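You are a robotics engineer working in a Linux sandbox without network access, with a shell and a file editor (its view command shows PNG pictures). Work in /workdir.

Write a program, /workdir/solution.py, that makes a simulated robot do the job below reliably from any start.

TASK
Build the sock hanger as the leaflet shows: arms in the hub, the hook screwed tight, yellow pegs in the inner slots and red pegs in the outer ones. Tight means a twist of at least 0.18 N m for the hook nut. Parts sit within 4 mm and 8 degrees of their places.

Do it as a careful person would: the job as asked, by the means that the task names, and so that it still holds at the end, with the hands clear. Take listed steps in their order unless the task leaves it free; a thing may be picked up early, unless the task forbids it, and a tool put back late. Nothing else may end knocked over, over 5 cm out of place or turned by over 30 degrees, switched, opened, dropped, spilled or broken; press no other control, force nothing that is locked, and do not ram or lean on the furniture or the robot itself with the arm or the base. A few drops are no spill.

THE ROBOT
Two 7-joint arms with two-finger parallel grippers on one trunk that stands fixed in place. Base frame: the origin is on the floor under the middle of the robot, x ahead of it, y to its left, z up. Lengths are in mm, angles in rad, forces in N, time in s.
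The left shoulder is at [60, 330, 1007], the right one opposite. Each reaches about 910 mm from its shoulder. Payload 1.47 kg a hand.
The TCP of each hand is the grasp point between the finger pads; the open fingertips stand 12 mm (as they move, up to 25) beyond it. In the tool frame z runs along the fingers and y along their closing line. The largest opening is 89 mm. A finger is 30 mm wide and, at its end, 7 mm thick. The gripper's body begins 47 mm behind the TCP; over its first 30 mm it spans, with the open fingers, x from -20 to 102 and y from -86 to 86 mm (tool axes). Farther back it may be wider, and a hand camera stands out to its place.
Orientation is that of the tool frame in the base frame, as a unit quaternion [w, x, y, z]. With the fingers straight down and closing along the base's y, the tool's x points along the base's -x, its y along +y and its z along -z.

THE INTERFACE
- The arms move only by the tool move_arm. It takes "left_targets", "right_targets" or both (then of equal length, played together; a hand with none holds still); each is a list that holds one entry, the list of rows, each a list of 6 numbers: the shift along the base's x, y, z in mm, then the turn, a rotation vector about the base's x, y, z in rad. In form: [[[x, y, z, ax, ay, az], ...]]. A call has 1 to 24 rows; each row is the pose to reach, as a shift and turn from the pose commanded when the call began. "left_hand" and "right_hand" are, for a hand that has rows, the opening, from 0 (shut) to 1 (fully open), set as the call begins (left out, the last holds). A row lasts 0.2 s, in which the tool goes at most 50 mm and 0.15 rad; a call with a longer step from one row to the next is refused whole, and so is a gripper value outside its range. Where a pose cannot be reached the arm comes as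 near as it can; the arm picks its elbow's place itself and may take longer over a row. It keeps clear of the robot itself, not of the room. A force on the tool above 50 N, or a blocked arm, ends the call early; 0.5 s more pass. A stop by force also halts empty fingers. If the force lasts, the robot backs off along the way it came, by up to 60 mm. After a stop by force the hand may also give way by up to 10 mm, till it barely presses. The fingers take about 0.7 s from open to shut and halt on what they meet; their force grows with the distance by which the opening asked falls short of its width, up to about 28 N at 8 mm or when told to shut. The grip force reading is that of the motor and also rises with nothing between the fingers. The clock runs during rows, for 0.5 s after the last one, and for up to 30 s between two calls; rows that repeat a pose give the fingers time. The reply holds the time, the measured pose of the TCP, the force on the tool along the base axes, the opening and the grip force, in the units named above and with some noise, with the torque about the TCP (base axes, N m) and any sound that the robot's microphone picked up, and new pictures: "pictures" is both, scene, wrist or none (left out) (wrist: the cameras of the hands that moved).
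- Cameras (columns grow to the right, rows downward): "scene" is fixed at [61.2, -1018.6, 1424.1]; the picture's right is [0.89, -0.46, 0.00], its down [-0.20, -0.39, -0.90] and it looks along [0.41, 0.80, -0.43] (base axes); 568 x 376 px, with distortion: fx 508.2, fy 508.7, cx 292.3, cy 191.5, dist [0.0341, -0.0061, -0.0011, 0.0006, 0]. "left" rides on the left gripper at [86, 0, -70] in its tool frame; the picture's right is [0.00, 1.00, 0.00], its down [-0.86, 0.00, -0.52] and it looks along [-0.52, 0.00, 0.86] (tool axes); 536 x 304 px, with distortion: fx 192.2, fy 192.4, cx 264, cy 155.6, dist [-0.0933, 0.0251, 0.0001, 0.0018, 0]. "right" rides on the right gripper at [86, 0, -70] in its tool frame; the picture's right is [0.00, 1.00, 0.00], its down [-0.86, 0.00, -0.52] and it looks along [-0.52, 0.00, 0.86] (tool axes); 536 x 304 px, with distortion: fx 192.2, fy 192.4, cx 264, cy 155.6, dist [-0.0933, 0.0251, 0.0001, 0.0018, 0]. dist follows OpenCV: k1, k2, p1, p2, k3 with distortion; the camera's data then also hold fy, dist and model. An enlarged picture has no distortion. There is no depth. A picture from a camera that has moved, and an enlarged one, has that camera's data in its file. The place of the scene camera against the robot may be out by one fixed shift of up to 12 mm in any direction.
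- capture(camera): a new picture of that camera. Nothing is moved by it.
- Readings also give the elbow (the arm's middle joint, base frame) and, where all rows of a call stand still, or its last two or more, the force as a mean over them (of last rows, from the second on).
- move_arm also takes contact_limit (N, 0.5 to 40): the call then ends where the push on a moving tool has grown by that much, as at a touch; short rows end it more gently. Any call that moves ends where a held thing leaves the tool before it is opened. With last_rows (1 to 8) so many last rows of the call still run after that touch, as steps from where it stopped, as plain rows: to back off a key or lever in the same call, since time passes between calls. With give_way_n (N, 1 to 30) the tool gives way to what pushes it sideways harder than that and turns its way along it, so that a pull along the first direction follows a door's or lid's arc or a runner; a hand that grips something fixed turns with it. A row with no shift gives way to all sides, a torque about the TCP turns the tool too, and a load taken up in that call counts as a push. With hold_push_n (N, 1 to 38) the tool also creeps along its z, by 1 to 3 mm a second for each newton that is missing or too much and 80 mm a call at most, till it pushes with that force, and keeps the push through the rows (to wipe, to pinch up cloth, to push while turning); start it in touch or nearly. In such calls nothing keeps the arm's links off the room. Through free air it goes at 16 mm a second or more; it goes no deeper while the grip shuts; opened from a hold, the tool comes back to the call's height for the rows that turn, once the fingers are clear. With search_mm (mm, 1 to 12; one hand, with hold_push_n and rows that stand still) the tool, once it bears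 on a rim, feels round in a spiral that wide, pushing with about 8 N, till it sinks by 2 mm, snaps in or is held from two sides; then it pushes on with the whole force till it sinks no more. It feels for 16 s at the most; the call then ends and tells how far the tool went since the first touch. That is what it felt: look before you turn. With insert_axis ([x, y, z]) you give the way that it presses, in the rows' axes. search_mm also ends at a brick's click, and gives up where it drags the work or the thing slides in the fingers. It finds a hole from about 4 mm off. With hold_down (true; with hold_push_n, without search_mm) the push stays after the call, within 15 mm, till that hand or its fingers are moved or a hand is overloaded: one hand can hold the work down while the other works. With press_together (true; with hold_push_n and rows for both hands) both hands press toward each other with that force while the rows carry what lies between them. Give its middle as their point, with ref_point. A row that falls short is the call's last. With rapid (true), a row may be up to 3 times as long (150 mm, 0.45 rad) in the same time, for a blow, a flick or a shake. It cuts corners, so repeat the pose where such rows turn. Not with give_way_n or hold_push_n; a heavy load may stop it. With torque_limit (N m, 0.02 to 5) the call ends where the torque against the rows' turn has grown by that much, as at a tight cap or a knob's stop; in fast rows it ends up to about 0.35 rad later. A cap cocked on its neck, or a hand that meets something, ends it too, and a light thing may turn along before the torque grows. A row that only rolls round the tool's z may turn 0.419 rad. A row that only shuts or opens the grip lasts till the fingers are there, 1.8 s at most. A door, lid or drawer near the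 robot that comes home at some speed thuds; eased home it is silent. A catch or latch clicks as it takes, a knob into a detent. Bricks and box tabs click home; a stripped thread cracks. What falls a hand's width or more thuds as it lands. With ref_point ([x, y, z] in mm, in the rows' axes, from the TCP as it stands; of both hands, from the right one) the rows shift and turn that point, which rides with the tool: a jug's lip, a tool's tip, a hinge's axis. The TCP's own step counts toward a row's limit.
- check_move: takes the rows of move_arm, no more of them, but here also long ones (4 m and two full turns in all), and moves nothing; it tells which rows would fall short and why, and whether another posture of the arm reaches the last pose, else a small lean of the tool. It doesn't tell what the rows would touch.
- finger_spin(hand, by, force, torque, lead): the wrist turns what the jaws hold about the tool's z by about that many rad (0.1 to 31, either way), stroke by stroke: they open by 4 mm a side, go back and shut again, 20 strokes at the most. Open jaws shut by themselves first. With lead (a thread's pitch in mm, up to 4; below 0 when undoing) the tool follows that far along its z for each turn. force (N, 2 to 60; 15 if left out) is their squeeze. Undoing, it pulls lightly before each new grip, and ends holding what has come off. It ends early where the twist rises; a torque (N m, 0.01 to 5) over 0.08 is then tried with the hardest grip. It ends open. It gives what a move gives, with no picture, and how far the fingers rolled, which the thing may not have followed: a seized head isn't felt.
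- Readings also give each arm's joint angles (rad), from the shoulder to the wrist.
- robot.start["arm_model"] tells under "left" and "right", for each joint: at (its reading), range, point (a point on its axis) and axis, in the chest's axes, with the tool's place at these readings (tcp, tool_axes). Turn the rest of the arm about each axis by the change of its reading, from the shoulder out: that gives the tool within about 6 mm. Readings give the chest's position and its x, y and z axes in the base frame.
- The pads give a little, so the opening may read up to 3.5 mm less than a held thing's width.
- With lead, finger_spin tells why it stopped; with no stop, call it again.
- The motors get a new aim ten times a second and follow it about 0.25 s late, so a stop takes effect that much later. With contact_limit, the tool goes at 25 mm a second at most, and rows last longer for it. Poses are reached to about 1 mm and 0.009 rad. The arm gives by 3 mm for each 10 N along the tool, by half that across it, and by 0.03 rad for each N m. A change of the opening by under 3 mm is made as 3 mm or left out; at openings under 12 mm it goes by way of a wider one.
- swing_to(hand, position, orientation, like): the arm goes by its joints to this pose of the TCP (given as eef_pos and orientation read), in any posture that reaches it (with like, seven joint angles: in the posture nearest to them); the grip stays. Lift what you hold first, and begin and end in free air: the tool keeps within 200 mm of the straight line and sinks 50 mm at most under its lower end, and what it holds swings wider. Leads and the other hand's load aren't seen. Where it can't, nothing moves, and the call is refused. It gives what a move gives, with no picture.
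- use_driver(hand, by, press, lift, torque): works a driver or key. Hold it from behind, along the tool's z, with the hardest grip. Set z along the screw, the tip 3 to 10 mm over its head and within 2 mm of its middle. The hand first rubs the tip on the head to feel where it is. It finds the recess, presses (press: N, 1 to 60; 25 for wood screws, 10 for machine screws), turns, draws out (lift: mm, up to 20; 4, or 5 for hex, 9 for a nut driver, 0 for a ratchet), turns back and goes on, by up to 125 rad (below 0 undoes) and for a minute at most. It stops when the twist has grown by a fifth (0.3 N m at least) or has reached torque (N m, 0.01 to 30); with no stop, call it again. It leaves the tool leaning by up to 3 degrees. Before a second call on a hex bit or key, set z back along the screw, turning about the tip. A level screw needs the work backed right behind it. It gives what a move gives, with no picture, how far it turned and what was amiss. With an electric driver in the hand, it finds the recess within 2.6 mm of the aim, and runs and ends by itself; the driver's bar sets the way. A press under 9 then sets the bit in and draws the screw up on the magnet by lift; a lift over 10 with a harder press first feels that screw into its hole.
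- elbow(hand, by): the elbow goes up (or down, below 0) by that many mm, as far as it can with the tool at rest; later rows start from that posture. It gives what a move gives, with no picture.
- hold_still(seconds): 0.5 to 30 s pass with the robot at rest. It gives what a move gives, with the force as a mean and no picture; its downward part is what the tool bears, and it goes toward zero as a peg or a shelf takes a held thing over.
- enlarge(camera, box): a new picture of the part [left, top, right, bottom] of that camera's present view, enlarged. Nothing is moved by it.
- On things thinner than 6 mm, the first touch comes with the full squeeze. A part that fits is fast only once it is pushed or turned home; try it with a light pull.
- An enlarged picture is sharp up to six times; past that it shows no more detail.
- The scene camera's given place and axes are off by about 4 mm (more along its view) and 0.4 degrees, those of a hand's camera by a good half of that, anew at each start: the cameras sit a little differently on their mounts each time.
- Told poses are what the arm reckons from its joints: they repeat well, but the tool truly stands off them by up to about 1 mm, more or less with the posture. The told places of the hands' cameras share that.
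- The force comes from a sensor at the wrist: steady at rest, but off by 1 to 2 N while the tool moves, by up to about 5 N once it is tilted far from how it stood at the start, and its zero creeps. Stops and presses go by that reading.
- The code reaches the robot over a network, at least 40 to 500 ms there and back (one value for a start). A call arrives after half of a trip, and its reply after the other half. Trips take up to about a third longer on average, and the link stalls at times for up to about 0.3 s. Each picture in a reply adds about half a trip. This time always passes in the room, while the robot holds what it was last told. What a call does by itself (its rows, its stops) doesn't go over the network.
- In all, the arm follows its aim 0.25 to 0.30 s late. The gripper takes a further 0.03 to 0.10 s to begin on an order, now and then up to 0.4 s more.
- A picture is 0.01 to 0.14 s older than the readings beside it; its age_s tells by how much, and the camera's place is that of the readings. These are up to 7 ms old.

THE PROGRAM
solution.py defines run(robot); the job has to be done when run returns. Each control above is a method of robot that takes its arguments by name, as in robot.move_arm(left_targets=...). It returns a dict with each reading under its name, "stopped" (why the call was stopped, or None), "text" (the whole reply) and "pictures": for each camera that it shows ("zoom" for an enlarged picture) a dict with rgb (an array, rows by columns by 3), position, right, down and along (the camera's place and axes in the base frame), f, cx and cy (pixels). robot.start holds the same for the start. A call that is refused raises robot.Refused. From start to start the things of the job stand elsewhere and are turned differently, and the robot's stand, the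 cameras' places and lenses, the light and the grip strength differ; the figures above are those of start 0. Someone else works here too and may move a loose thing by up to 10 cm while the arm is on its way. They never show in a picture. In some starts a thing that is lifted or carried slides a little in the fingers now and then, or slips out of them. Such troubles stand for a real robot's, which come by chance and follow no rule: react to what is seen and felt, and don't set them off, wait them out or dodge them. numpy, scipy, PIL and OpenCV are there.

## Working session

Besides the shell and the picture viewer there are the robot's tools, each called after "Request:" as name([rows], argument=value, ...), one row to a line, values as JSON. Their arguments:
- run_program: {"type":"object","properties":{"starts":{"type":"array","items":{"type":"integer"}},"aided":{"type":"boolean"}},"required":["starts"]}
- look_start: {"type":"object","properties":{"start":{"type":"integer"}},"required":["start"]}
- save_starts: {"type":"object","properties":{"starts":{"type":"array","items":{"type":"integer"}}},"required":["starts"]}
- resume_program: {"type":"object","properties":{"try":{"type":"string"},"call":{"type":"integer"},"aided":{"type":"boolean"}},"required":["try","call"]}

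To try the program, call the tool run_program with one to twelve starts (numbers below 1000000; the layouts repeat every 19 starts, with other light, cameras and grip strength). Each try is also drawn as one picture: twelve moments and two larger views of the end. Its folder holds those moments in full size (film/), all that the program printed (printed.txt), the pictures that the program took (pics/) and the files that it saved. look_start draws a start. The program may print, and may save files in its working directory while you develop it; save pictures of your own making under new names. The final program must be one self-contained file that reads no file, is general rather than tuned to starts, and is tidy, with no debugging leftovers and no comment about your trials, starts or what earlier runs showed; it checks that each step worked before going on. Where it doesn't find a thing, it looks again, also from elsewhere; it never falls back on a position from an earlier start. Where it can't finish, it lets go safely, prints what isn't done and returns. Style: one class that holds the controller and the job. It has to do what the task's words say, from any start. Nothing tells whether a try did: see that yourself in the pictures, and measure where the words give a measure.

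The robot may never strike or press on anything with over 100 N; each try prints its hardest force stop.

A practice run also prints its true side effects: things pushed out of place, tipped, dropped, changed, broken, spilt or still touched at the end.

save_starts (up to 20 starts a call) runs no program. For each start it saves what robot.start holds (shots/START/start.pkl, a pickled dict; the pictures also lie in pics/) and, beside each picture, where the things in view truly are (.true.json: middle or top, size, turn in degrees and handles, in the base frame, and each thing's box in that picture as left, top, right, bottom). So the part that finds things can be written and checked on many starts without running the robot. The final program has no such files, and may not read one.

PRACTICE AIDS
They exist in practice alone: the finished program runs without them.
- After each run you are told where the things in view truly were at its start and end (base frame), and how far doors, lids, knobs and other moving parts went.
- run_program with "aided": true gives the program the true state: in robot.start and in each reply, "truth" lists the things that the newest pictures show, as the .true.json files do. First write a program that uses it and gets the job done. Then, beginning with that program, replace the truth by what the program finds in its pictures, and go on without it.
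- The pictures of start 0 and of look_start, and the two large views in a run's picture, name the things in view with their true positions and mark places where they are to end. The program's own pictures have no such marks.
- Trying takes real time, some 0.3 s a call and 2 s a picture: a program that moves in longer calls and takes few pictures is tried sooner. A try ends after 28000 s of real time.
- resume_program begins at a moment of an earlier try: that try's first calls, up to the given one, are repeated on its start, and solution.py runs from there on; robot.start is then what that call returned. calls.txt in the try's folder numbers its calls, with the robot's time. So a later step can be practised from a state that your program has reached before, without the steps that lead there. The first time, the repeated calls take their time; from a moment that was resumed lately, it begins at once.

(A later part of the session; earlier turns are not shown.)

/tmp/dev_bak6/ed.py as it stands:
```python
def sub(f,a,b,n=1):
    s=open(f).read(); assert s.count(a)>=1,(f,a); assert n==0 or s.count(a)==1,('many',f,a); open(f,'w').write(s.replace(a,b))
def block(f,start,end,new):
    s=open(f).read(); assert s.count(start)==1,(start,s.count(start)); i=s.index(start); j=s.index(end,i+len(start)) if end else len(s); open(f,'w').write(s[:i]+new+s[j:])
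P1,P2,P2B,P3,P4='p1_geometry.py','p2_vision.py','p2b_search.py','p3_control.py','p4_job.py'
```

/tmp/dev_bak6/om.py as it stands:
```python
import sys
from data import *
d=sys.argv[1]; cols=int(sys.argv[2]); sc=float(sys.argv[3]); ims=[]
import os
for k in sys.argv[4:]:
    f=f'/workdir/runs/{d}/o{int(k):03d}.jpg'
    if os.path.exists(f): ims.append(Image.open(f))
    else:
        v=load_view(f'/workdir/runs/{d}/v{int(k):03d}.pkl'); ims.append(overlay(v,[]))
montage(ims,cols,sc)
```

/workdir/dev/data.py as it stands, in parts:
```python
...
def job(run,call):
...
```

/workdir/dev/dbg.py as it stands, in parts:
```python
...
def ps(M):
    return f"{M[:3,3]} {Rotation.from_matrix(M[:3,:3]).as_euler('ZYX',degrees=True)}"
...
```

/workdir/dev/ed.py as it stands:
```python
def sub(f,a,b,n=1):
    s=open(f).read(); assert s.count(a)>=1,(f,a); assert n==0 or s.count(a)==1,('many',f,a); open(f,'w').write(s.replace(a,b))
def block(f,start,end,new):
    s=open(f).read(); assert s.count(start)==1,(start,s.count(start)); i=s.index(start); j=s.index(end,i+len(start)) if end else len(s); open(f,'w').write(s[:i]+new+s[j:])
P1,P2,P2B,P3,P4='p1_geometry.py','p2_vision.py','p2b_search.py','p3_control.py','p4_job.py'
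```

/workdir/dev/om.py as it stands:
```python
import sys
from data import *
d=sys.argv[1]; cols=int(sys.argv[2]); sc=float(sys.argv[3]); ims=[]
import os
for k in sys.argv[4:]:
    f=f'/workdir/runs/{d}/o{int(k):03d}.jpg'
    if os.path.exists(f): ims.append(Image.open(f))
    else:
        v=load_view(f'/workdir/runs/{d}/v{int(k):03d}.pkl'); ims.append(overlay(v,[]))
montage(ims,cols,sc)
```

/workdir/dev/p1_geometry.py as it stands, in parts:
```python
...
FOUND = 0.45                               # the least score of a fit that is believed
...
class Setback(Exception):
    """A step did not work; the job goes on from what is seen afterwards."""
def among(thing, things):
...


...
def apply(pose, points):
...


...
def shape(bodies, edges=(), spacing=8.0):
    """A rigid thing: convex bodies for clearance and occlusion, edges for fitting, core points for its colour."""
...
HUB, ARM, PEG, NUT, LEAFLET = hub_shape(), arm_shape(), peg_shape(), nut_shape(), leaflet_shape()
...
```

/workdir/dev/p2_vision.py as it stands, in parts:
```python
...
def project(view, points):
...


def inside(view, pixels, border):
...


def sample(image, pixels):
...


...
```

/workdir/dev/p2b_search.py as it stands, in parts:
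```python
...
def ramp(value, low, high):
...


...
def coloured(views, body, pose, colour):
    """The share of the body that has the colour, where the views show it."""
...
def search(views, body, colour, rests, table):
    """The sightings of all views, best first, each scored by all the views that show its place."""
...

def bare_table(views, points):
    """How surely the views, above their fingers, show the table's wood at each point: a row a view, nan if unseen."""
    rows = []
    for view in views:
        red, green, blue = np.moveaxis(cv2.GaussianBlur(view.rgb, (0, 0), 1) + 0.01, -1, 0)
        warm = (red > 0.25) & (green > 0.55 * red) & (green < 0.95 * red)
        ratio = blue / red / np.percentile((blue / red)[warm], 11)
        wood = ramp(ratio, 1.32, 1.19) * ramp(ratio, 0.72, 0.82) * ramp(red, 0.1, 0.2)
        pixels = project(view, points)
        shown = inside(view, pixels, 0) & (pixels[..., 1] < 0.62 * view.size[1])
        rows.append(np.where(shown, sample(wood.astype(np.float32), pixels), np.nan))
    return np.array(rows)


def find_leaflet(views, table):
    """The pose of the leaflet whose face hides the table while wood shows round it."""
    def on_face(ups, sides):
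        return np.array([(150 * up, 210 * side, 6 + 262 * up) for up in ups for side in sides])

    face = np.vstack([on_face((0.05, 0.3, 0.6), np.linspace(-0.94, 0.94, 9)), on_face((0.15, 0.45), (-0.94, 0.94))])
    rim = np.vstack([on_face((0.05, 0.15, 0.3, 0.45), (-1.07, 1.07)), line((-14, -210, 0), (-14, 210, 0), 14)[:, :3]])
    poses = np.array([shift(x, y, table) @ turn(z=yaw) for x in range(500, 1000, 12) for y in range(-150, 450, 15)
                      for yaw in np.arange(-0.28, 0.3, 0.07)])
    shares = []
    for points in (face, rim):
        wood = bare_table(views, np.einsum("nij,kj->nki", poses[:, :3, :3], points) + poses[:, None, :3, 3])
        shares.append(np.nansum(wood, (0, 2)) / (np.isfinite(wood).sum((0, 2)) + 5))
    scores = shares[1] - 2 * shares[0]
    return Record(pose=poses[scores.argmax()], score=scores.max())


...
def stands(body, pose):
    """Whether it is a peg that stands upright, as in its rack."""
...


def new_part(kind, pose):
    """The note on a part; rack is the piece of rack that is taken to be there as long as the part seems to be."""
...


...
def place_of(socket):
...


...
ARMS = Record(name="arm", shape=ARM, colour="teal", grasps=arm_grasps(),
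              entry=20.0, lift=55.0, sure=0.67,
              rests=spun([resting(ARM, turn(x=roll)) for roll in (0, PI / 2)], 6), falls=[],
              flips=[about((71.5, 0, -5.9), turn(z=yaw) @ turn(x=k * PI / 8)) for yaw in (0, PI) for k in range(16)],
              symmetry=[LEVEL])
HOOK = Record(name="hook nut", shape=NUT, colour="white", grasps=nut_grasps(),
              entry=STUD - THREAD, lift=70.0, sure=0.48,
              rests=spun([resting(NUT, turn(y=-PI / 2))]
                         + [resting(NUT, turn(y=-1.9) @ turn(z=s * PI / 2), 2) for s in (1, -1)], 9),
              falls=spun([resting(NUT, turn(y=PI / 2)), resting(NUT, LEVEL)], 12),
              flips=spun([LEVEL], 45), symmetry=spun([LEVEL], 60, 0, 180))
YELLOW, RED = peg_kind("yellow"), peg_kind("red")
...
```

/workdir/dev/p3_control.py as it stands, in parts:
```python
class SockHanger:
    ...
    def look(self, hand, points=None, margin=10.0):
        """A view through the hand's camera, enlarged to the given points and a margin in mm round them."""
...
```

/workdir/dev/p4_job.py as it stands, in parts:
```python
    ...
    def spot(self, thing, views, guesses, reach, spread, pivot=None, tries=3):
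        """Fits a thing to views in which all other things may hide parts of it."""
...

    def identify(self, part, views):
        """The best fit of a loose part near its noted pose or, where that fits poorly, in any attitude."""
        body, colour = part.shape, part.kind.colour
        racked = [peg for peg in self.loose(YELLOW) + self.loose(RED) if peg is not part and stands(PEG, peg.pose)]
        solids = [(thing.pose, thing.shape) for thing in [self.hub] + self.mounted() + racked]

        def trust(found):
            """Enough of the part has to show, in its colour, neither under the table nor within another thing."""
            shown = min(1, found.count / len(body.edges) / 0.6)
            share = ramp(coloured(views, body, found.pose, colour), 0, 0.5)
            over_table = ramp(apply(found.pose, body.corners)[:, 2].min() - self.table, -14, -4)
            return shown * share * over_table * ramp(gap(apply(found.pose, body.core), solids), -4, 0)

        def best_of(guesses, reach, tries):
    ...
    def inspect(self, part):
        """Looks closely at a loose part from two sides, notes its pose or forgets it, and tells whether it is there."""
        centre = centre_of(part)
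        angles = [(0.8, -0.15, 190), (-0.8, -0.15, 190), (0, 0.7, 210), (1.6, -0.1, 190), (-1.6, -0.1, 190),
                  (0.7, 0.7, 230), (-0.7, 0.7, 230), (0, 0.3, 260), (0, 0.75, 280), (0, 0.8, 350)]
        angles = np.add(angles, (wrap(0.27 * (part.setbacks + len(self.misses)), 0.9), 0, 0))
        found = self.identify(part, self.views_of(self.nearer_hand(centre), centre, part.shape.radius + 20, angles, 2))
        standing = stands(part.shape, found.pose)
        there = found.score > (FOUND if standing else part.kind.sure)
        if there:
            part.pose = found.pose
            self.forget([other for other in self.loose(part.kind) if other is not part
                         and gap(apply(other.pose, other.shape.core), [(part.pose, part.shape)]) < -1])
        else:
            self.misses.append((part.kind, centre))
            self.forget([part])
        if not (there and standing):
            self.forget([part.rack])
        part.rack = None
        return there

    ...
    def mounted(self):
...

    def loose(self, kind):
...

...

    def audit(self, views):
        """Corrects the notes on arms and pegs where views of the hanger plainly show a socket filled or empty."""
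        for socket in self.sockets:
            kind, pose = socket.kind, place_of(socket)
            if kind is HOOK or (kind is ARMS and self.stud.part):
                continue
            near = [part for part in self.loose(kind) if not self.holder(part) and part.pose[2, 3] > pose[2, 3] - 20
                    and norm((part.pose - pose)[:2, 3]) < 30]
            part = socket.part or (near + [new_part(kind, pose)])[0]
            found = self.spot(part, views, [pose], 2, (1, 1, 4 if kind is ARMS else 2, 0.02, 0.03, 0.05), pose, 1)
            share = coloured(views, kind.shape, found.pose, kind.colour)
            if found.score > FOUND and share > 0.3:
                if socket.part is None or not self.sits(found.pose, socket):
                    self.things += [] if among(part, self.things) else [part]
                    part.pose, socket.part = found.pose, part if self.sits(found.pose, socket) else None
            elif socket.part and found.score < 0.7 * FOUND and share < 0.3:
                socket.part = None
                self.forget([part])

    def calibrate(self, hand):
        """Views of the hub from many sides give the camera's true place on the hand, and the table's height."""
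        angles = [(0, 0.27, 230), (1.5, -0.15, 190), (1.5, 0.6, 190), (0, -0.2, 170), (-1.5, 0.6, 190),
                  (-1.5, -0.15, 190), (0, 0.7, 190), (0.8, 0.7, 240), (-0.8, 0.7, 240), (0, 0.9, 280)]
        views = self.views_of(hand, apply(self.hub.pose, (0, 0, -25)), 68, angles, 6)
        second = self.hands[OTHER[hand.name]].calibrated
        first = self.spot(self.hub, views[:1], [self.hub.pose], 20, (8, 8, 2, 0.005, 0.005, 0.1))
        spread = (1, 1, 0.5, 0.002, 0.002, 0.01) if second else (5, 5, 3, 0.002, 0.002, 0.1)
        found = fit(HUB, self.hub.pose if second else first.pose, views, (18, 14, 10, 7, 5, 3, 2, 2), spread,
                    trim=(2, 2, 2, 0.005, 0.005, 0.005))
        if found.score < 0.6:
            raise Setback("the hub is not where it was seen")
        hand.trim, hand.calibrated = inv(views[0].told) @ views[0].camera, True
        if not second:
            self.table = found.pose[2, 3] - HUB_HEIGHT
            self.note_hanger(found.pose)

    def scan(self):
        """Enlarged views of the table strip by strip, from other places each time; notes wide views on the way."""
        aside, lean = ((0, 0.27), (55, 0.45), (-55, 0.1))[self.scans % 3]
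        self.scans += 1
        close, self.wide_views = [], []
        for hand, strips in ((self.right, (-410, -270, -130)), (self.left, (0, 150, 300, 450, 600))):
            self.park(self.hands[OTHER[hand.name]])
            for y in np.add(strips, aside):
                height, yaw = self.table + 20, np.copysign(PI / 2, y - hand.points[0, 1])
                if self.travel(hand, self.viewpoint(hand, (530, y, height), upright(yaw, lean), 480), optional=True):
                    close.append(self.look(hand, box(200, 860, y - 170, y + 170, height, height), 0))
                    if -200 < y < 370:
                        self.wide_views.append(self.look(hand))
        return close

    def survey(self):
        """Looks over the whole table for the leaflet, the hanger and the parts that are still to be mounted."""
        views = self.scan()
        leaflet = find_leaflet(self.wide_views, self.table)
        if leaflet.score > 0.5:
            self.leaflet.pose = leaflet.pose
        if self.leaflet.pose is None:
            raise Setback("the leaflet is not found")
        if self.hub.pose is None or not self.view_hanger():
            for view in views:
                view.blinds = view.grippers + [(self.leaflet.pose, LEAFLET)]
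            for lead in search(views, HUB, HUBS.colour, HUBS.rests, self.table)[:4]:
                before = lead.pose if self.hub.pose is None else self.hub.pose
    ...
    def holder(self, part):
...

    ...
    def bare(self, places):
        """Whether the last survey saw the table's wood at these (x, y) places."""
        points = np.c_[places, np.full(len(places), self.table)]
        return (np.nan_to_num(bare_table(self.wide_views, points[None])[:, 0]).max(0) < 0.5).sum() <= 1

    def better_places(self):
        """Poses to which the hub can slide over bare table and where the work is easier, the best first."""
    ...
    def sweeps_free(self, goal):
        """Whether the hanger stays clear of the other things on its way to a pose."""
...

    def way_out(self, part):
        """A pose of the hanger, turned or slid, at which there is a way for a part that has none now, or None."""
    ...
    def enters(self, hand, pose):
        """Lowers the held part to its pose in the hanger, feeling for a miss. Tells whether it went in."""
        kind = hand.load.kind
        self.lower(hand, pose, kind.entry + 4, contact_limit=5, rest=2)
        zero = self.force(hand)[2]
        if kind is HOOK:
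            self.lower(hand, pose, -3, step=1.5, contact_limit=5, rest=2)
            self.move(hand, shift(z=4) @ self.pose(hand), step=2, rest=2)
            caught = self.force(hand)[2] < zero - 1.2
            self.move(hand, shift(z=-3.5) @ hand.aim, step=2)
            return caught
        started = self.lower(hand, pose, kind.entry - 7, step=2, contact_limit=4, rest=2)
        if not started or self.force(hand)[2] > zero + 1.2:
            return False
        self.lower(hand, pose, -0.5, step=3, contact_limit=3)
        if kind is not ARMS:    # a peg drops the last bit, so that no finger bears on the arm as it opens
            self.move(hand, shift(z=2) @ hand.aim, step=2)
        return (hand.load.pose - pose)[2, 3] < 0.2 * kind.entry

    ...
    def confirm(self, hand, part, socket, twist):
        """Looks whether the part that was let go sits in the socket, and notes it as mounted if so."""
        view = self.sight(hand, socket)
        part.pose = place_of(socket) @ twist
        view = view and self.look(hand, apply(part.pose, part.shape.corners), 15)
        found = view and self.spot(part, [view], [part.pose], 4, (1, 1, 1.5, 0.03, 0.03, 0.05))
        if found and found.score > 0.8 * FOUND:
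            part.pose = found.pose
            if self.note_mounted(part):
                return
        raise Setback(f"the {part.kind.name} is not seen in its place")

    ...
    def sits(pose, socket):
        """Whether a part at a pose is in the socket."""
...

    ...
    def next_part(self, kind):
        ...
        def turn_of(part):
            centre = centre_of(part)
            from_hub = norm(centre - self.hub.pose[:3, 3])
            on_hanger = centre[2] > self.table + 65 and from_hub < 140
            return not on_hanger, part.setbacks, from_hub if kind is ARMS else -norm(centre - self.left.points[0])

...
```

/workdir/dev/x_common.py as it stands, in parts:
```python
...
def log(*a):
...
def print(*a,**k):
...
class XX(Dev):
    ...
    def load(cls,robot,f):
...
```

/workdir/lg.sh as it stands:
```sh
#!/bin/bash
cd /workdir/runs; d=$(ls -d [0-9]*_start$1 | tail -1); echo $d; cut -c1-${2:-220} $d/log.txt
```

View /tmp/m.png

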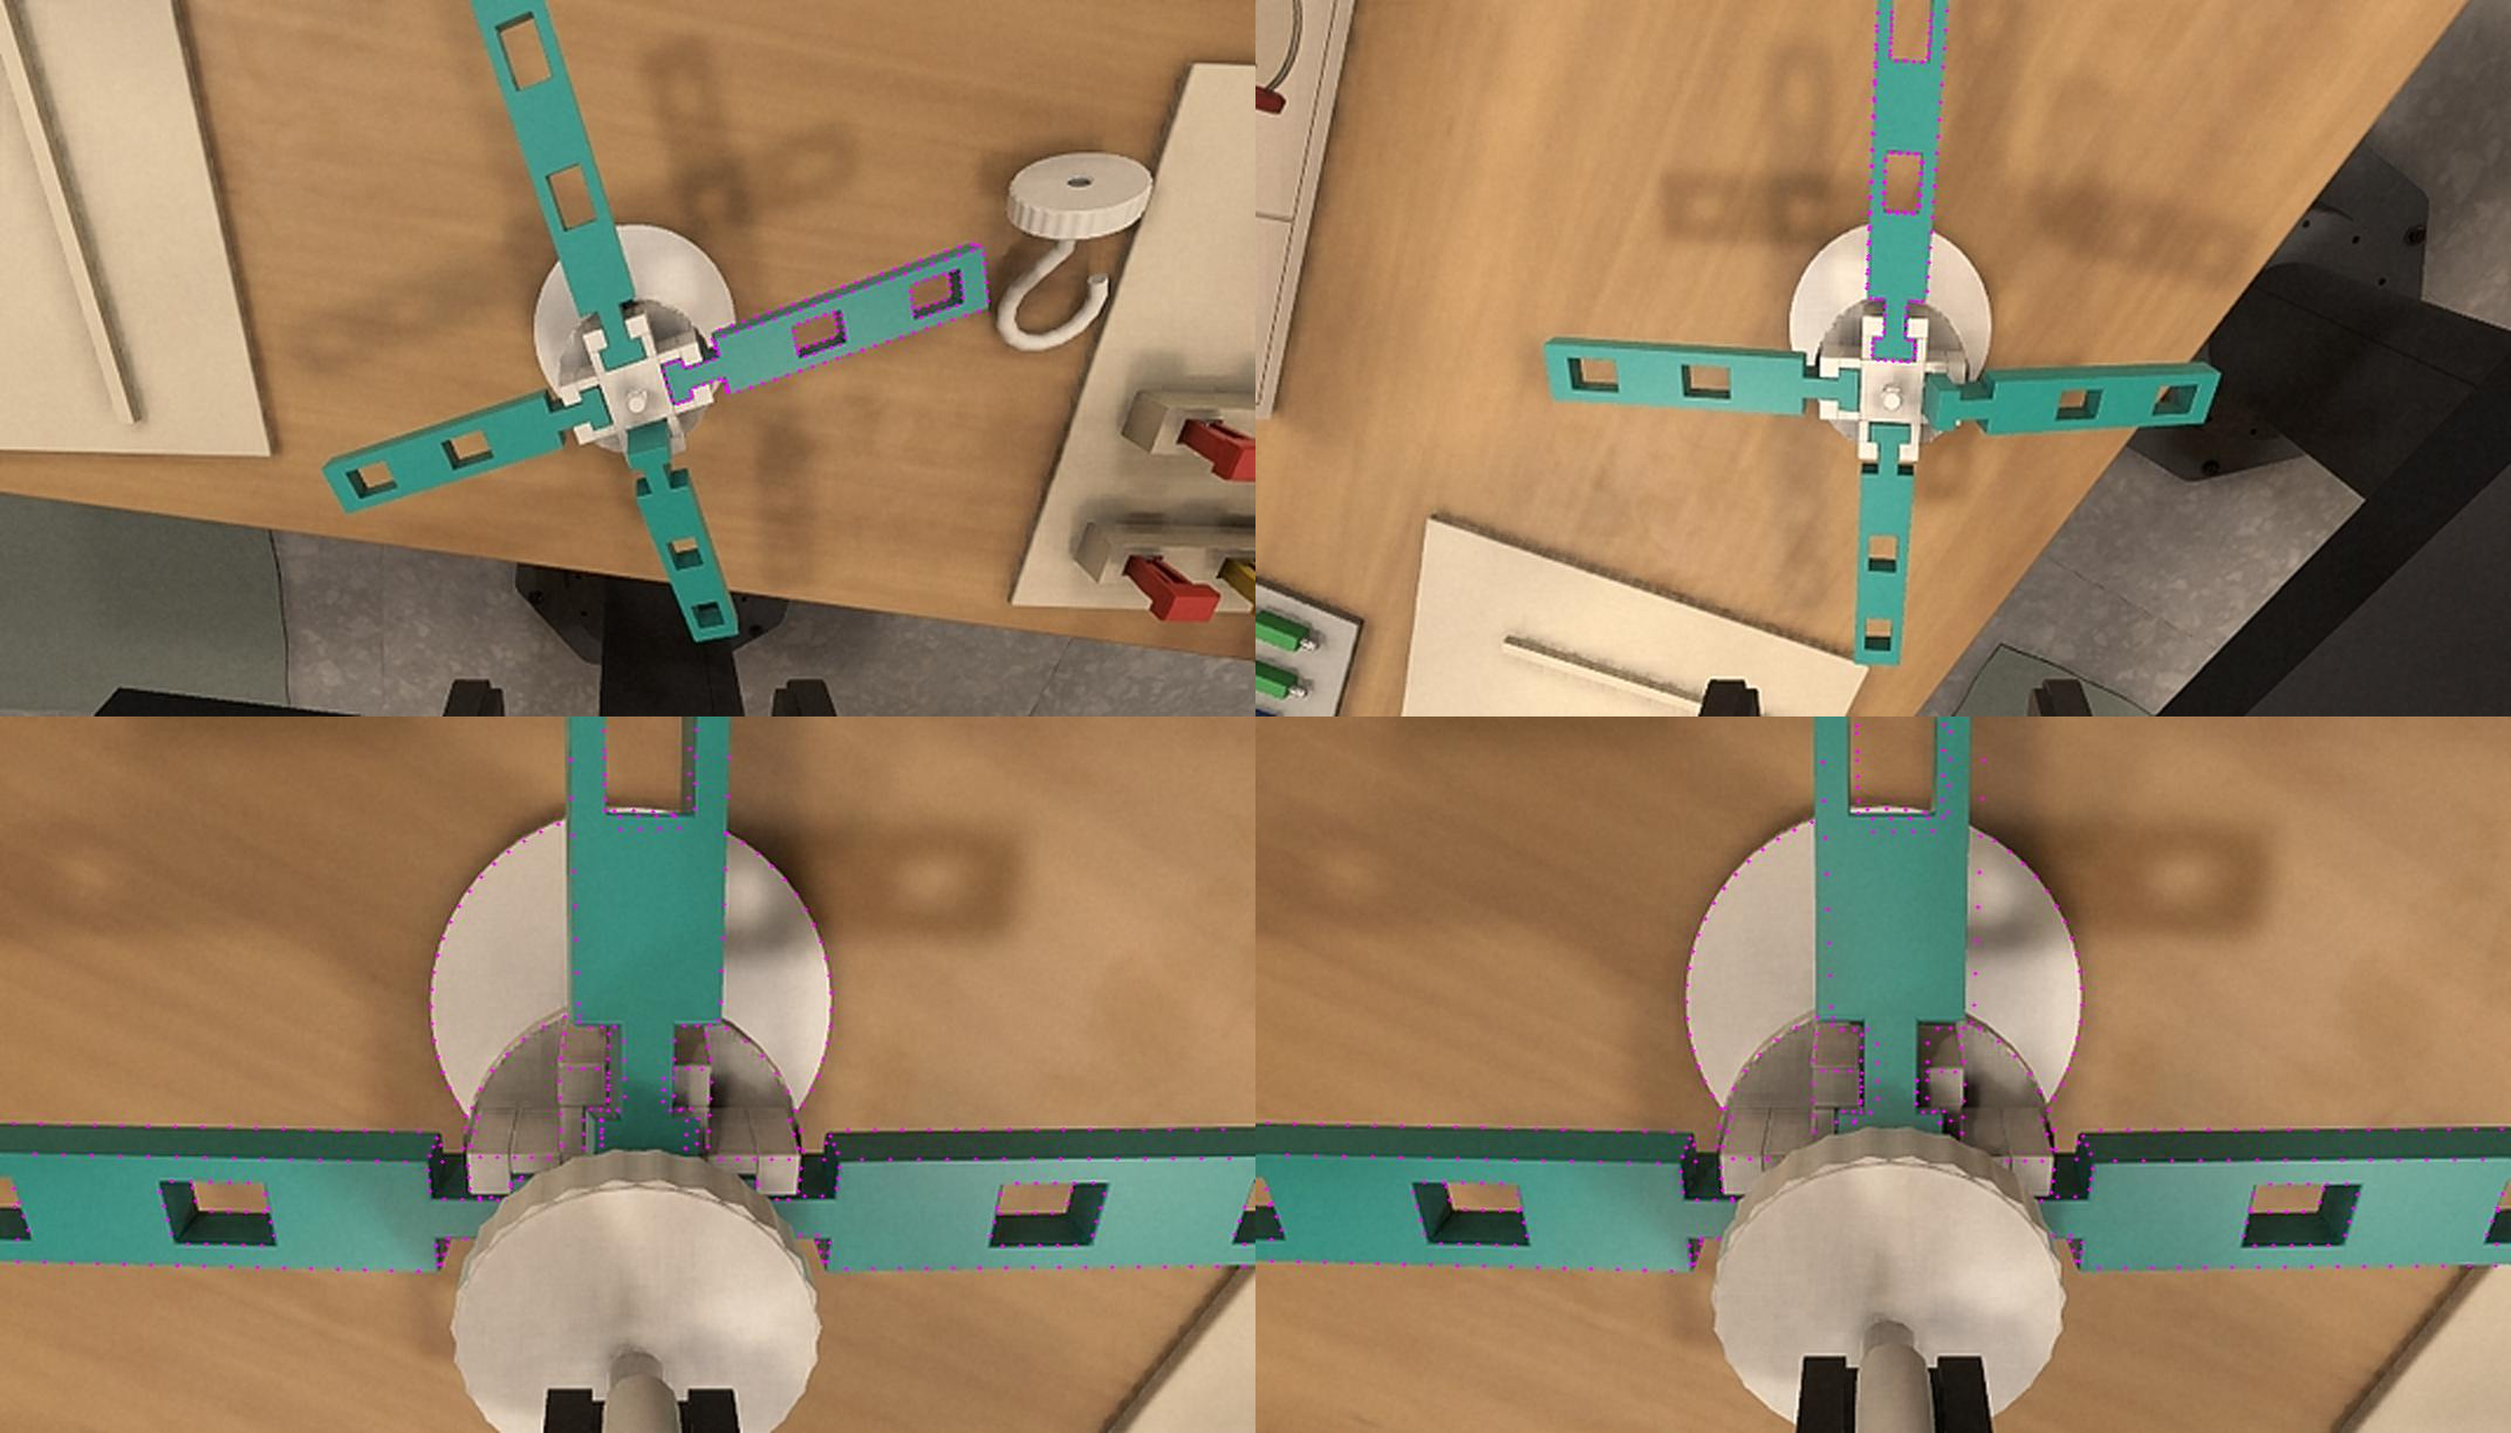

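```bash
cd /workdir/runs; python - <<'E'
import glob,re,numpy as np
arm=[];nut=[];peg=[];conf={}
for f in sorted(glob.glob('02[0-8]_*/log.txt')):
    L=open(f).read().split('\n')
    last=None
    for i,l in enumerate(L):
        if l.startswith('STEP') and 'mounted 4 ' in l and i+5<len(L) and 'audit teal' in L[i+2]:
            arm+=[(float(re.search(r's=([\d.]+)',x)[1]),f) for x in L[i+2:i+6] if 'audit' in x]
        if l.startswith('STEP') and 'mounted 13 ' in l:
            peg+=[(float(re.search(r's=([\d.]+)',x)[1]),f) for x in L[i+1:i+12] if 'audit' in x]
        if l.startswith('  plan'): last=l
        if 'enters' in l and last and 'hook nut' in last: nut.append((l.split()[1],float(l.split()[3]),f[:11]))
        m=re.search(r'loc confirm (\w+) .* s=([\d.]+)',l)
        if m: conf.setdefault(m[1],[]).append(float(m[2]))
print(len(arm),sorted(arm)[:10]); print(len(peg),sorted(peg)[:10])
print(sorted(n[:2] for n in nut))
for k,v in conf.items(): print(k,len(v),sorted(v)[:12])
E
cd ..; ./lg.sh 28 200 | grep -n -A42 'DROP arm hover' | cut -c1-170; ./lg.sh 28 200 | grep -A22 'did not go into' | cut -c1-170
```

```text
156 [(0.44, '028_start27/log.txt'), (0.74, '020_start30/log.txt'), (0.76, '024_start49/log.txt'), (0.78, '023_start49/log.txt'), (0.79, '020_start30/log.txt'), (0.79, '027_start60/log.txt'), (0.8, '023_start49/log.txt'), (0.8, '024_start38/log.txt'), (0.8, '024_start49/log.txt'), (0.81, '020_start29/log.txt')]
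280 [(0.62, '020_start31/log.txt'), (0.63, '020_start29/log.txt'), (0.63, '020_start29/log.txt'), (0.64, '020_start31/log.txt'), (0.65, '023_start42/log.txt'), (0.65, '023_start49/log.txt'), (0.65, '027_start52/log.txt'), (0.66, '020_start29/log.txt'), (0.66, '020_start29/log.txt'), (0.66, '024_start36/log.txt')]
[('True', -0.5), ('True', -0.4), ('True', 0.1), ('True', 0.3), ('True', 0.5), ('True', 0.5), ('True', 0.5), ('True', 0.5), ('True', 0.6), ('True', 0.6), ('True', 0.6), ('True', 0.7), ('True', 0.7), ('True', 0.7), ('True', 0.7), ('True', 0.8), ('True', 0.8), ('True', 0.8), ('True', 0.8), ('True', 0.9), ('True', 0.9), ('True', 0.9), ('True', 1.0), ('True', 1.0), ('True', 1.1), ('True', 1.1), ('True', 1.1), ('True', 1.1), ('True', 1.2), ('True', 1.3), ('True', 1.3), ('True', 1.4), ('True', 1.5), ('True', 1.6), ('True', 8.9)]
teal 159 [0.54, 0.7, 0.71, 0.77, 0.77, 0.81, 0.81, 0.82, 0.82, 0.84, 0.84, 0.84]
white 35 [0.27, 0.66, 0.66, 0.67, 0.67, 0.68, 0.69, 0.69, 0.7, 0.71, 0.71, 0.71]
yellow 135 [0.11, 0.23, 0.3, 0.79, 0.79, 0.8, 0.8, 0.8, 0.8, 0.81, 0.82, 0.82]
red 130 [0.7, 0.72, 0.74, 0.76, 0.79, 0.79, 0.8, 0.8, 0.8, 0.8, 0.81, 0.81]
45:PRINT INJECTED DROP arm hover [523.37  29.02 899.31] [101.17  -0.14  -0.01]
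46-PRINT Setback 1: the arm has slipped out of the fingers
47-STOCK call 134
48-    loc view_hanger None v[41, 42] s=0.86 n=757 d=[-0.  -1.5 -0. ] [-0.   0.   0.2]
49-    loc audit teal v[41, 42] s=0.87 n=300 d=[ 0.4 -0.4  2.7] [0.2 2.9 0.1]
50-    loc audit teal v[41, 42] s=0.16 n=323 d=[ 1.1 -0.5  1.2] [-1.4 -0.   2.8]
51-    loc audit teal v[41, 42] s=0.23 n=273 d=[ 0.9 -0.2 -5.4] [ 0.1 -0.4 -0.5]
52-    loc audit teal v[41, 42] s=0.15 n=271 d=[ 3.8  1.1 -4.8] [-0.8  0.2 -0.6]
53-    loc inspect teal v[43, 44] s=0.19 n=315 d=[ 7.1 -0.5  7. ] [ 1.8  2.3 -0.1]
54-    loc inspect teal v[43, 44] s=0.51 n=210 d=[  6.3  -8.9 -28. ] [21.7 -0.5  4.1]
55-    loc inspect teal v[43, 44] s=0.58 n=201 d=[ 2.   6.4 -7.4] [ 0.3 -0.2 -0.1]
56-    loc inspect teal v[43, 44] s=0.63 n=201 d=[-1.   1.3 -8.5] [-0.8  0.4 -0. ]
57-    loc inspect teal v[43, 44] s=0.84 n=209 d=[  1.8  -3.7 -23.2] [  0.3   2.7 -10.3]
58-STEP call 147 t 272.9 mounted 1 hub [525.7   14.79 844.15] [11.22  0.    0.  ]
59-    loc inspect teal v[45, 46] s=0.90 n=332 d=[25.3 -6.3  1.8] [-0.4 -1.2 -3. ]
60-    loc inspect teal v[45, 46] s=0.90 n=332 d=[-0. -0.  0.] [0. 0. 0.]
61-  plan arm [('left', [52.0, 0.0, 15.0], [0.0, 0.0, -1.0], 0.1, 0.0), ('left', [52.0, 0.0, 15.0], [0.0, 0.0, -1.0], 0.1, 0.0)] 0.1s call 153
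62-    loc seize teal v[47] s=0.88 n=143 d=[0.6 0.6 0.2] [ 0.2  0.  -0. ]
63-    loc seize teal v[48] s=0.90 n=126 d=[-0.8 -0.   0.6] [ 0.   0.2 -0.1]
64-    loc check_load teal v[49] s=0.86 n=126 d=[ 0.1 -0.  -0.2] [-0.1 -0.1 -0. ]
65-    loc check_load teal v[49] s=0.74 n=118 d=[ 0.1 -0.  -0.4] [-0.2 -0.1  0. ]
66-  plan arm [('left', [53.0, -0.0, 17.0], [0.0, -0.0, -1.0], 0.0, 0.0), ('left', [53.0, -0.0, 17.0], [0.0, -0.0, -1.0], 0.0, 0.0)] 0.1s call 163
67-    loc check_load teal v[50] s=0.87 n=126 d=[ 0.   0.  -0.3] [ 0.2  0.1 -0. ]
68-    loc check_load teal v[50] s=0.77 n=118 d=[-0.   0.2 -0.3] [ 0.1  0.  -0. ]
69-    loc check_load teal v[51] s=0.87 n=126 d=[ 0. -0.  0.] [-0.  0.  0.]
70-    loc check_load teal v[51] s=0.76 n=119 d=[-0.1  0.2 -0.4] [ 0.1  0.1 -0. ]
71-    loc sight None v[52] s=0.86 n=288 d=[-0.1  0.3 -0. ] [-0.1  0.  -0. ]
72-    stop 171 stopped in row 2 (left hand): the force on the tool changed by as much as was asked; the commanded p
73-    stop 172 stopped in row 4 (left hand): the force on the tool changed by as much as was asked; the commanded p
74-  enters False dz 32.7 [0.  0.1 1. ]
75-    loc check_load teal v[53] s=0.85 n=126 d=[ 0. -0.  0.] [ 0.  -0.1  0. ]
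76-    loc check_load teal v[53] s=0.75 n=119 d=[-0.1  0.2 -0.3] [0.  0.3 0. ]
77-    loc sight None v[54] s=0.86 n=289 d=[ 0.9 -2.   0.1] [-0.   0.  -0.7]
78-    stop 177 stopped in row 1 (left hand): the force on the tool changed by as much as was asked; the commanded p
79-    stop 178 stopped in row 3 (left hand): the force on the tool changed by as much as was asked; the commanded p
80-  enters False dz 32.9 [ 0.4 -0.5  0.7]
81-    loc check_load teal v[55] s=0.87 n=126 d=[-0.   0.1 -0. ] [-0.1  0.  -0. ]
82-    loc check_load teal v[55] s=0.75 n=118 d=[ 0.   0.2 -0.3] [0.1 0.  0. ]
83-    loc sight None v[56] s=0.83 n=290 d=[ 0.8 -0.2  0.1] [-0.   0.  -0.3]
84-    stop 183 stopped in row 1 (left hand): the force on the tool changed by as much as was asked; the commanded p
85-    stop 184 stopped in row 3 (left hand): the force on the tool changed by as much as was asked; the commanded p
86-  enters False dz 32.7 [0.  0.1 1.2]
87-    loc check_load teal v[57] s=0.85 n=126 d=[ 0. -0. -0.] [0. 0. 0.]
PRINT Setback 2: the arm did not go into its place
STOCK call 204
    loc view_hanger None v[63, 64] s=0.87 n=769 d=[ 1.4 -0.6 -0.7] [ 0.1 -0.1 -0.3]
    loc audit teal v[63, 64] s=0.94 n=253 d=[ 0.2 -0.2  0.7] [-0.4  1.9  0.1]
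    loc audit teal v[63, 64] s=0.16 n=279 d=[ 1.7 -4.3 -4.5] [-1.1  0.6 -1. ]
    loc audit teal v[63, 64] s=0.17 n=267 d=[ 0.  -0.8  0.9] [ 0.1  0.6 -1.7]
    loc audit teal v[63, 64] s=0.12 n=276 d=[-0.6 -0.   0.8] [ 0.5 -0.1  1.3]
STEP call 214 t 387.1 mounted 1 hub [530.83  10.7  844.15] [9.46 0.   0.  ]
  plan arm [('left', [53.0, -0.0, 17.0], [0.0, 0.0, -1.0], 0.0, 0.0), ('left', [53.0, -0.0, 17.0], [0.0, 0.0, -1.0], 0.0, 0.0)] 0.1s call 214
    loc check_load teal v[65] s=0.85 n=126 d=[0.3 0.  0.3] [-0.  -0.1  0. ]
    loc check_load teal v[65] s=0.72 n=118 d=[ 0.  -0.  -0.2] [-0.2  0.1 -0. ]
    loc check_load teal v[66] s=0.85 n=126 d=[0.1 0.  0.1] [-0. -0. -0.]
    loc check_load teal v[66] s=0.72 n=118 d=[-0.  -0.  -0.3] [-0.2  0.1 -0. ]
    loc sight None v[67] s=0.81 n=209 d=[-0.8  0.6 -0. ] [0.  0.  0.2]
    stop 226 stopped in row 6 (left hand): the force on the tool changed by as much as was asked; the commanded p
  enters True dz 1.1 [-0.2 -0.2  0.6]
    loc sight None v[68] s=0.78 n=216 d=[ 0.7 -0.1 -0.1] [ 0. -0. -0.]
    loc sight None v[69] s=0.83 n=217 d=[ 0.1 -0.1 -0.2] [ 0. -0. -0.]
    loc confirm teal v[70] s=0.88 n=128 d=[-0.4 -0.3  0.8] [-0.1 -2.  -0. ]
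  MOUNTED arm [0.46 0.18 0.78] [-0.01  1.95  0.41]
STEP call 231 t 414.8 mounted 2 hub [530.75  11.11 844.15] [9.59 0.   0.  ]
    loc inspect teal v[71, 72] s=0.86 n=336 d=[ 1.8 -0.1 -1.2] [-1.4 -0.1 -2.2]
    loc inspect teal v[71, 72] s=0.86 n=336 d=[0. 0. 0.] [ 0. -0. -0.]
```

```bash
cd /workdir; ./lg.sh 22 220 | grep -n -B6 -A42 'did not close well' | cut -c1-220
```

```text
97-STEP call 216 t 427.4 mounted 4 hub [531.4  160.97 843.93] [71.53  0.    0.  ]
98-    loc inspect white v[71, 72] s=0.79 n=230 d=[ 0.6 -0.1 -0.5] [ 0.1  1.4 -2.2]
99-    loc inspect white v[71, 72] s=0.79 n=230 d=[-0. -0.  0.] [-0. -0. -0.]
100-  plan hook nut [('right', [11.0, -6.0, 6.0], [-0.8, 0.5, -0.3], 0.6, 5.6), ('left', [0.0, 0.0, 64.0], [0.0, 0.0, -1.0], 0.7, 0.0), ('left', [0.0, 0.0, 64.0], [0.0, 0.0, -1.0], 0.0, 0.0)] 0.5s call 227
101-    loc seize white v[73] s=0.81 n=136 d=[-0.1  0.5 -0.5] [-0.5  0.1 -0.1]
102-    stop 235 stopped in row 11 (right hand): the force on the tool changed by as much as was asked; the commanded
103:PRINT Setback 1: the fingers did not close well on the hook nut
104-STOCK call 237
105-    loc view_hanger None v[74, 75] s=0.84 n=1719 d=[-0.3 -0.2 -0.4] [-0.1 -0.1 -0. ]
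106-    loc audit teal v[74, 75] s=0.91 n=284 d=[-0.5  0.7 -1.1] [-1.4  1.3 -0.2]
107-    loc audit teal v[74, 75] s=0.88 n=278 d=[-0.8  0.2 -1.1] [-1.8 -1.1 -0.1]
108-    loc audit teal v[74, 75] s=0.85 n=279 d=[-0.8 -0.3 -1.4] [1.4 0.8 0. ]
109-    loc audit teal v[74, 75] s=0.83 n=278 d=[ 0.1 -0.3 -0.4] [-0.   2.1 -0.1]
110-STEP call 246 t 491.3 mounted 4 hub [531.14 160.75 843.93] [71.51  0.    0.  ]
111-    loc inspect white v[76, 77] s=0.80 n=225 d=[ 0.2 -0.9 -0. ] [0.  0.2 0.2]
112-    loc inspect white v[76, 77] s=0.80 n=225 d=[-0.  0.  0.] [-0. -0.  0.]
113-  plan hook nut [('left', [23.0, 0.0, 63.0], [-0.9, 0.0, -0.4], 0.7, 0.0), ('right', [0.0, -10.0, 2.0], [0.0, 1.0, 0.0], 0.7, 0.0), ('left', [0.0, 0.0, 64.0], [0.0, 0.0, -1.0], 0.8, 0.0), ('left', [0.0, 0.0, 64.0], [
114-    loc seize white v[78] s=0.88 n=88 d=[0.5 0.  0.7] [ 0.6  0.  -0.4]
115-    loc seize white v[79] s=0.87 n=56 d=[ 0.  -0.   1.1] [ 0.3  0.2 -0.4]
116-    loc check_load white v[80] s=0.88 n=56 d=[-0.1  0.  -0.3] [ 0.   0.2 -0. ]
117-PRINT INJECTED DROP hook nut source [779.55 -48.08 836.68] [ -6.79 -82.22   3.82]
118-  plan hook nut [('left', [22.0, -1.0, 63.0], [-0.9, -0.0, -0.4], 0.0, 0.0), ('right', [0.0, -10.0, 2.0], [0.0, 1.0, 0.0], 0.7, 0.0), ('left', [0.0, 0.0, 64.0], [0.0, 0.0, -1.0], 0.8, 0.0), ('left', [0.0, 0.0, 64.0],
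119-PRINT Setback 2: the hook nut has slipped out of the fingers
120-STOCK call 274
121-    loc view_hanger None v[81, 82] s=0.85 n=1720 d=[0.1 0.2 0.5] [-0.1 -0.1  0. ]
122-    loc audit teal v[81, 82] s=0.92 n=304 d=[-0.3  0.4  1.2] [-1.9  1.5 -0. ]
123-    loc audit teal v[81, 82] s=0.87 n=296 d=[-0.3 -0.1  0.9] [-1.7 -1.4 -0.1]
124-    loc audit teal v[81, 82] s=0.87 n=285 d=[-0.5 -0.1  0.5] [ 1.9  0.8 -0.1]
125-    loc audit teal v[81, 82] s=0.81 n=312 d=[-0.  -0.3  1.5] [ 0.4  2.4 -0.1]
126-    loc inspect white v[83, 84] s=0.26 n=211 d=[-22.4   2.9  12.2] [-0.7 -0.7 -0.2]
127-    loc inspect white v[83, 84] s=0.32 n=189 d=[ 25.7 -31.8  32.1] [-1.4 -2.4 -1.1]
128-    loc inspect white v[83, 84] s=0.35 n=200 d=[0.8 3.1 2.6] [ 0.4  0.  -0.2]
129-    loc inspect white v[83, 84] s=0.35 n=199 d=[ 0.1 -0.1 -0.1] [-0.  -0.   0.2]
130-    loc inspect white v[83, 84] s=0.36 n=199 d=[-0.1  0.1  0.1] [ 0.1  0.  -0.2]
131-    loc view_hanger None v[97] s=0.83 n=860 d=[0.3 0.1 0.5] [-0.  -0.1  0. ]
132-SURVEY 35s table 739.9 [('hub', 532, 161, 798), ('yel', 538, -72, 784), ('yel', 612, -71, 784), ('yel', 540, -124, 784), ('yel', 614, -174, 784), ('red', 537, -21, 784), ('red', 540, -175, 784), ('red', 612, -20, 784
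133-STEP call 323 t 649.9 mounted 4 hub [531.51 160.97 843.93] [71.55  0.    0.  ]
134-    loc inspect white v[98, 99] s=0.79 n=245 d=[ 1.7  1.9 -1.7] [ 0.5 -2.3 -1.7]
135-    loc inspect white v[98, 99] s=0.79 n=245 d=[ 0. -0.  0.] [ 0. -0. -0.]
136-  plan hook nut None 0.5s call 329
137-  plan hook nut None 0.5s call 329
138-  plan hook nut None 0.5s call 329
139-  plan hook nut None 0.5s call 329
140-  plan hook nut None 0.5s call 329
141-better place None [14.42]
142-  hub now [531.51 160.97 843.93] [71.55  0.    0.  ]
143-PRINT Setback 3: there is no way to bring the hook nut to its place
144-STOCK call 329
145-    loc view_hanger None v[100, 101] s=0.85 n=1713 d=[-0.3  0.  -0.3] [-0.1 -0.1 -0. ]
```

```bash
cd /workdir/dev; python om.py ../runs/028_start22 2 0.7 71 73 98 99 2>&1 | tail -2; cat data.py | head -60
```

```text
import sys,pickle,glob,time
sys.path.insert(0,'/workdir')
G={}
for f in ('p1_geometry','p2_vision','p2b_search','p3_control+p4_job','dbg'): exec(compile(''.join(open(f'/workdir/dev/{g}.py').read() for g in f.split('+')),f,'exec'),G)
globals().update(G)
RUNS={n:(f'/workdir/runs/009_start{n or 19}' if n<10 else f'/workdir/runs/010_start{n}') for n in range(19)}
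def views(n,tag): return [load_view(f'{RUNS[n]}/v{k:03d}.pkl') for t,k in pickle.load(open(RUNS[n]+'/log.pkl','rb')) if t==tag]
def truth(n,name): return [t for t in pickle.load(open(RUNS[n]+'/truth.pkl','rb')) if t['name']==name]
def montage(ims,cols,sc=1,out='/tmp/m.png'):
    ims=[Image.fromarray(i) if isinstance(i,np.ndarray) else i for i in ims]
    w=int(max(i.width for i in ims)*sc);h=int(max(i.height for i in ims)*sc)
    W=Image.new('RGB',(w*cols,h*((len(ims)+cols-1)//cols)))
    for k,i in enumerate(ims): W.paste(i.resize((int(i.width*sc),int(i.height*sc)),Image.LANCZOS),((k%cols)*w,(k//cols)*h))
    W.save(out)
def u8(v): return (v.rgb*255).astype(np.uint8)
def job(run,call):
    j=Dev.__new__(Dev); vars(j).update(pickle.load(open(f'/workdir/runs/{run}/state_{call}.pkl','rb')))
    K={k.name:k for k in (ARMS,HOOK,YELLOW,RED,HUBS)}
    for t in j.things:
        if t.kind: t.kind=K[t.kind.name]; t.shape=t.kind.shape
        else: t.shape=LEAFLET if t is j.leaflet else RACK
        vars(t).setdefault('rack',None)
    for s in j.sockets: s.kind=K[s.kind.name]
    vars(j).setdefault('wary',False); vars(j).setdefault('surveyed',True); vars(j).setdefault('placed',True); [vars(s).setdefault('setbacks',0) for s in j.sockets]
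    if not j.wide_views:
        import os
        j.wide_views=pickle.load(open(max(glob.glob(f'/workdir/runs/{run}/state_*.pkl'),key=os.path.getsize),'rb'))['wide_views']
    return j
```

View /tmp/m.png

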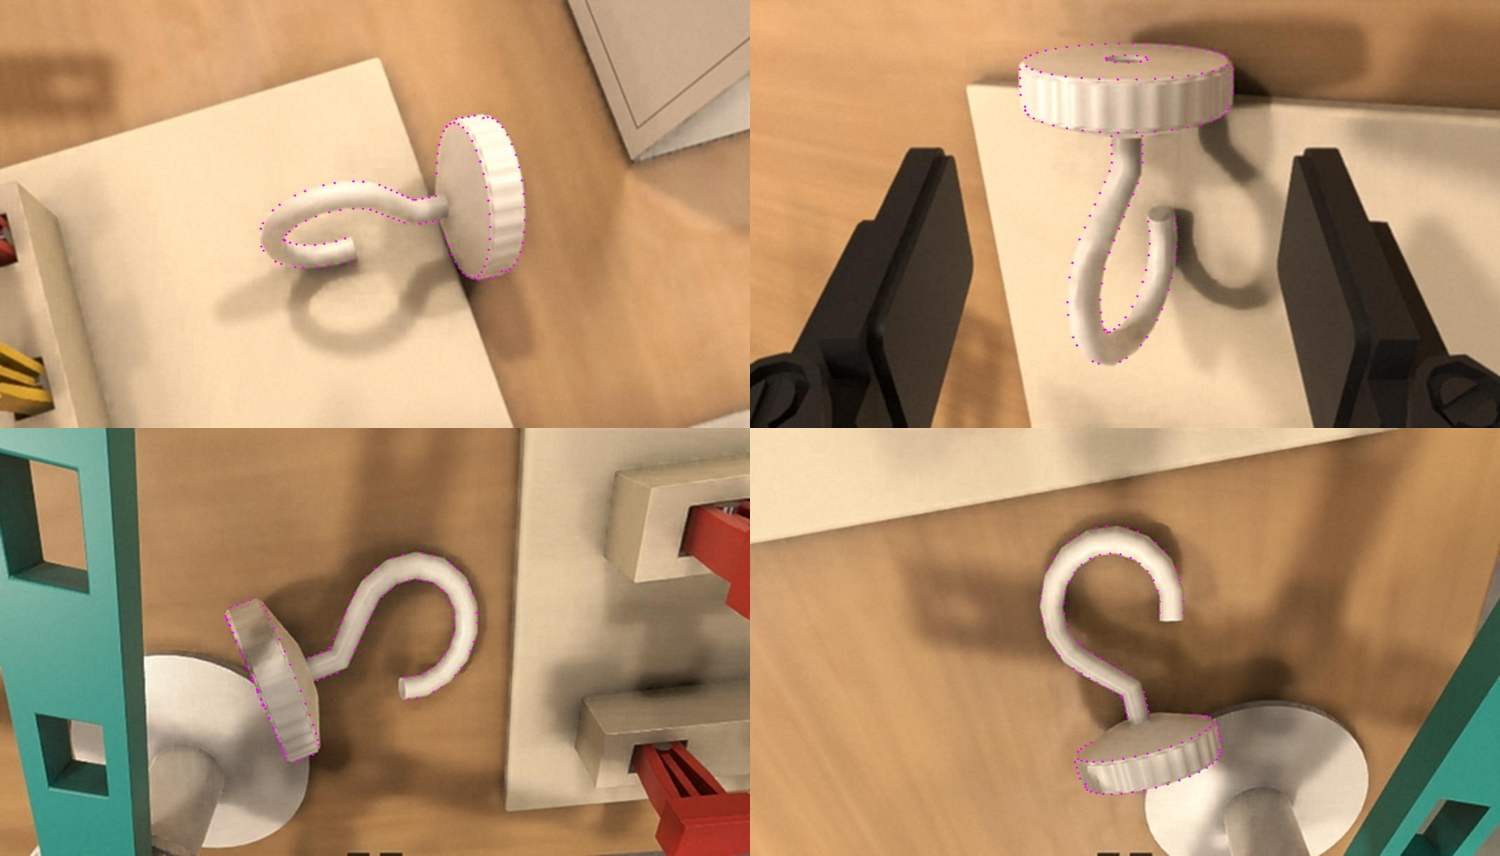

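```bash
cd /workdir/dev; cat > /tmp/e2.py <<'E'
from ed import *
block(P2B,'def bare_table(views, points):','def find_leaflet','''def wood_map(view):
    """How surely each pixel shows the table's wood."""
    if "wood" not in view.maps:
        red, green, blue = np.moveaxis(cv2.GaussianBlur(view.rgb, (0, 0), 1) + 0.01, -1, 0)
        warm = (red > 0.25) & (green > 0.55 * red) & (green < 0.95 * red)
        ratio = blue / red / np.percentile(np.r_[(blue / red)[warm], 1], 11)
        view.maps["wood"] = (ramp(ratio, 1.32, 1.19) * ramp(ratio, 0.72, 0.82) * ramp(red, 0.1, 0.2)).astype(np.float32)
    return view.maps["wood"]


def bare_table(views, points):
    """How surely the views, above their fingers, show the table's wood at each point: a row a view, nan if unseen."""
    rows = []
    for view in views:
        pixels = project(view, points)
        shown = inside(view, pixels, 0) & (pixels[..., 1] < 0.62 * view.size[1])
        rows.append(np.where(shown, sample(wood_map(view), pixels), np.nan))
    return np.array(rows)


''')
sub(P4,'''        """Enlarged views of the table strip by strip, from other places each time; notes wide views on the way."""''',
'''        """Enlarged views of the table strip by strip, and wide views of its middle, from other places each time."""''')
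sub(P4,"close, self.wide_views = [], []","close, wide = [], []")
sub(P4,'''                        self.wide_views.append(self.look(hand))
        return close
''','''                        wide.append(self.look(hand))
        if not wide:
            raise Setback("the hands find no place to look over the table from")
        return close, wide
''')
sub(P4,'''        views = self.scan()
        leaflet = find_leaflet(self.wide_views, self.table)
''','''        views, wide = self.scan()
        self.wide_views = self.wide_views[:5] + wide
        leaflet = find_leaflet(wide, self.table)
''')
sub(P4,'''"""Whether the last survey saw the table's wood at these (x, y) places."""''','''"""Whether the first or the last survey saw the table's wood at these (x, y) places."""''')
block(P4,'''    def audit(self, views):''','''    def calibrate''','''    def audit(self, views):
        """Corrects the notes on arms and pegs from views of the hanger; a doubtful part is looked at closely."""
        for socket in self.sockets:
            kind, pose = socket.kind, place_of(socket)
            if kind is HOOK or (kind is ARMS and self.stud.part):
                continue
            near = [part for part in self.loose(kind) if not self.holder(part) and part.pose[2, 3] > pose[2, 3] - 20
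                    and norm((part.pose - pose)[:2, 3]) < 30]
            part = socket.part or (near + [new_part(kind, pose)])[0]
            found = self.spot(part, views, [pose], 2, (1, 1, 4 if kind is ARMS else 2, 0.02, 0.03, 0.05), pose, 1)
            if found.score > kind.sure and coloured(views, kind.shape, found.pose, kind.colour) > 0.3:
                if socket.part is None or not self.sits(found.pose, socket):
                    self.things += [] if among(part, self.things) else [part]
                    part.pose, socket.part = found.pose, part if self.sits(found.pose, socket) else None
            elif socket.part and not (self.inspect(part) and self.sits(part.pose, socket)):
                socket.part = None

''')
sub(P4,'''        racked = [peg for peg in self.loose(YELLOW) + self.loose(RED) if peg is not part and stands(PEG, peg.pose)]
        solids = [(thing.pose, thing.shape) for thing in [self.hub] + self.mounted() + racked]
''','''        racked = [peg for peg in self.loose(YELLOW) + self.loose(RED) if stands(PEG, peg.pose)]
        solids = [(thing.pose, thing.shape) for thing in [self.hub] + self.mounted() + racked if thing is not part]
''')
sub(P4,'"""The best fit of a loose part near its noted pose','"""The best fit of a part near its noted pose')
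sub(P4,'"""Looks closely at a loose part from two sides,','"""Looks closely at a part from two sides,')
sub(P4,'''            return caught
''','''            return caught and (hand.load.pose - pose)[2, 3] < 3.5
''')
sub(P4,"if found and found.score > 0.8 * FOUND:","if found and found.score > FOUND:")
sub(P4,'''            on_hanger = centre[2] > self.table + 65 and from_hub < 140
''','''            on_hanger = apply(part.pose, part.shape.corners)[:, 2].max() > self.table + 90 and from_hub < 140
''')
E
PYTHONPATH=. python /tmp/e2.py; cat > /tmp/t1.py <<'E'
from data import *
j=job('028_start22',323)
import os
fs=sorted(glob.glob('/workdir/runs/028_start22/state_*.pkl'),key=os.path.getsize); print(fs[-3:],len(j.wide_views))
p=j.loose(HOOK)[0]
t=time.time(); bp=list(islice(j.better_places(),0,40)); print(len(bp),[b[:2,3].round().tolist() for b in bp[:20:4]],time.time()-t)
print([j.sweeps_free(b) for b in bp[:20:4]])
t=time.time(); g=j.way_out(p); print(g is not None and ps(g),time.time()-t)
E
PYTHONPATH=. python /tmp/t1.py
```

```text
Traceback (most recent call last):
  File "/tmp/t1.py", line 1, in <module>
    from data import *
  File "/workdir/dev/data.py", line 4, in <module>
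    for f in ('p1_geometry','p2_vision','p2b_search','p3_control+p4_job','dbg'): exec(compile(''.join(open(f'/workdir/dev/{g}.py').read() for g in f.split('+')),f,'exec'),G)
                                                                                 ~~~~^^^^^^^^^^^^^^^^^^^^^^^^^^^^^^^^^^^^^^^^^^^^^^^^^^^^^^^^^^^^^^^^^^^^^^^^^^^^^^^^^^^^^^^^
  File "p1_geometry", line 12, in <module>
ModuleNotFoundError: No module named 'cv2'
```

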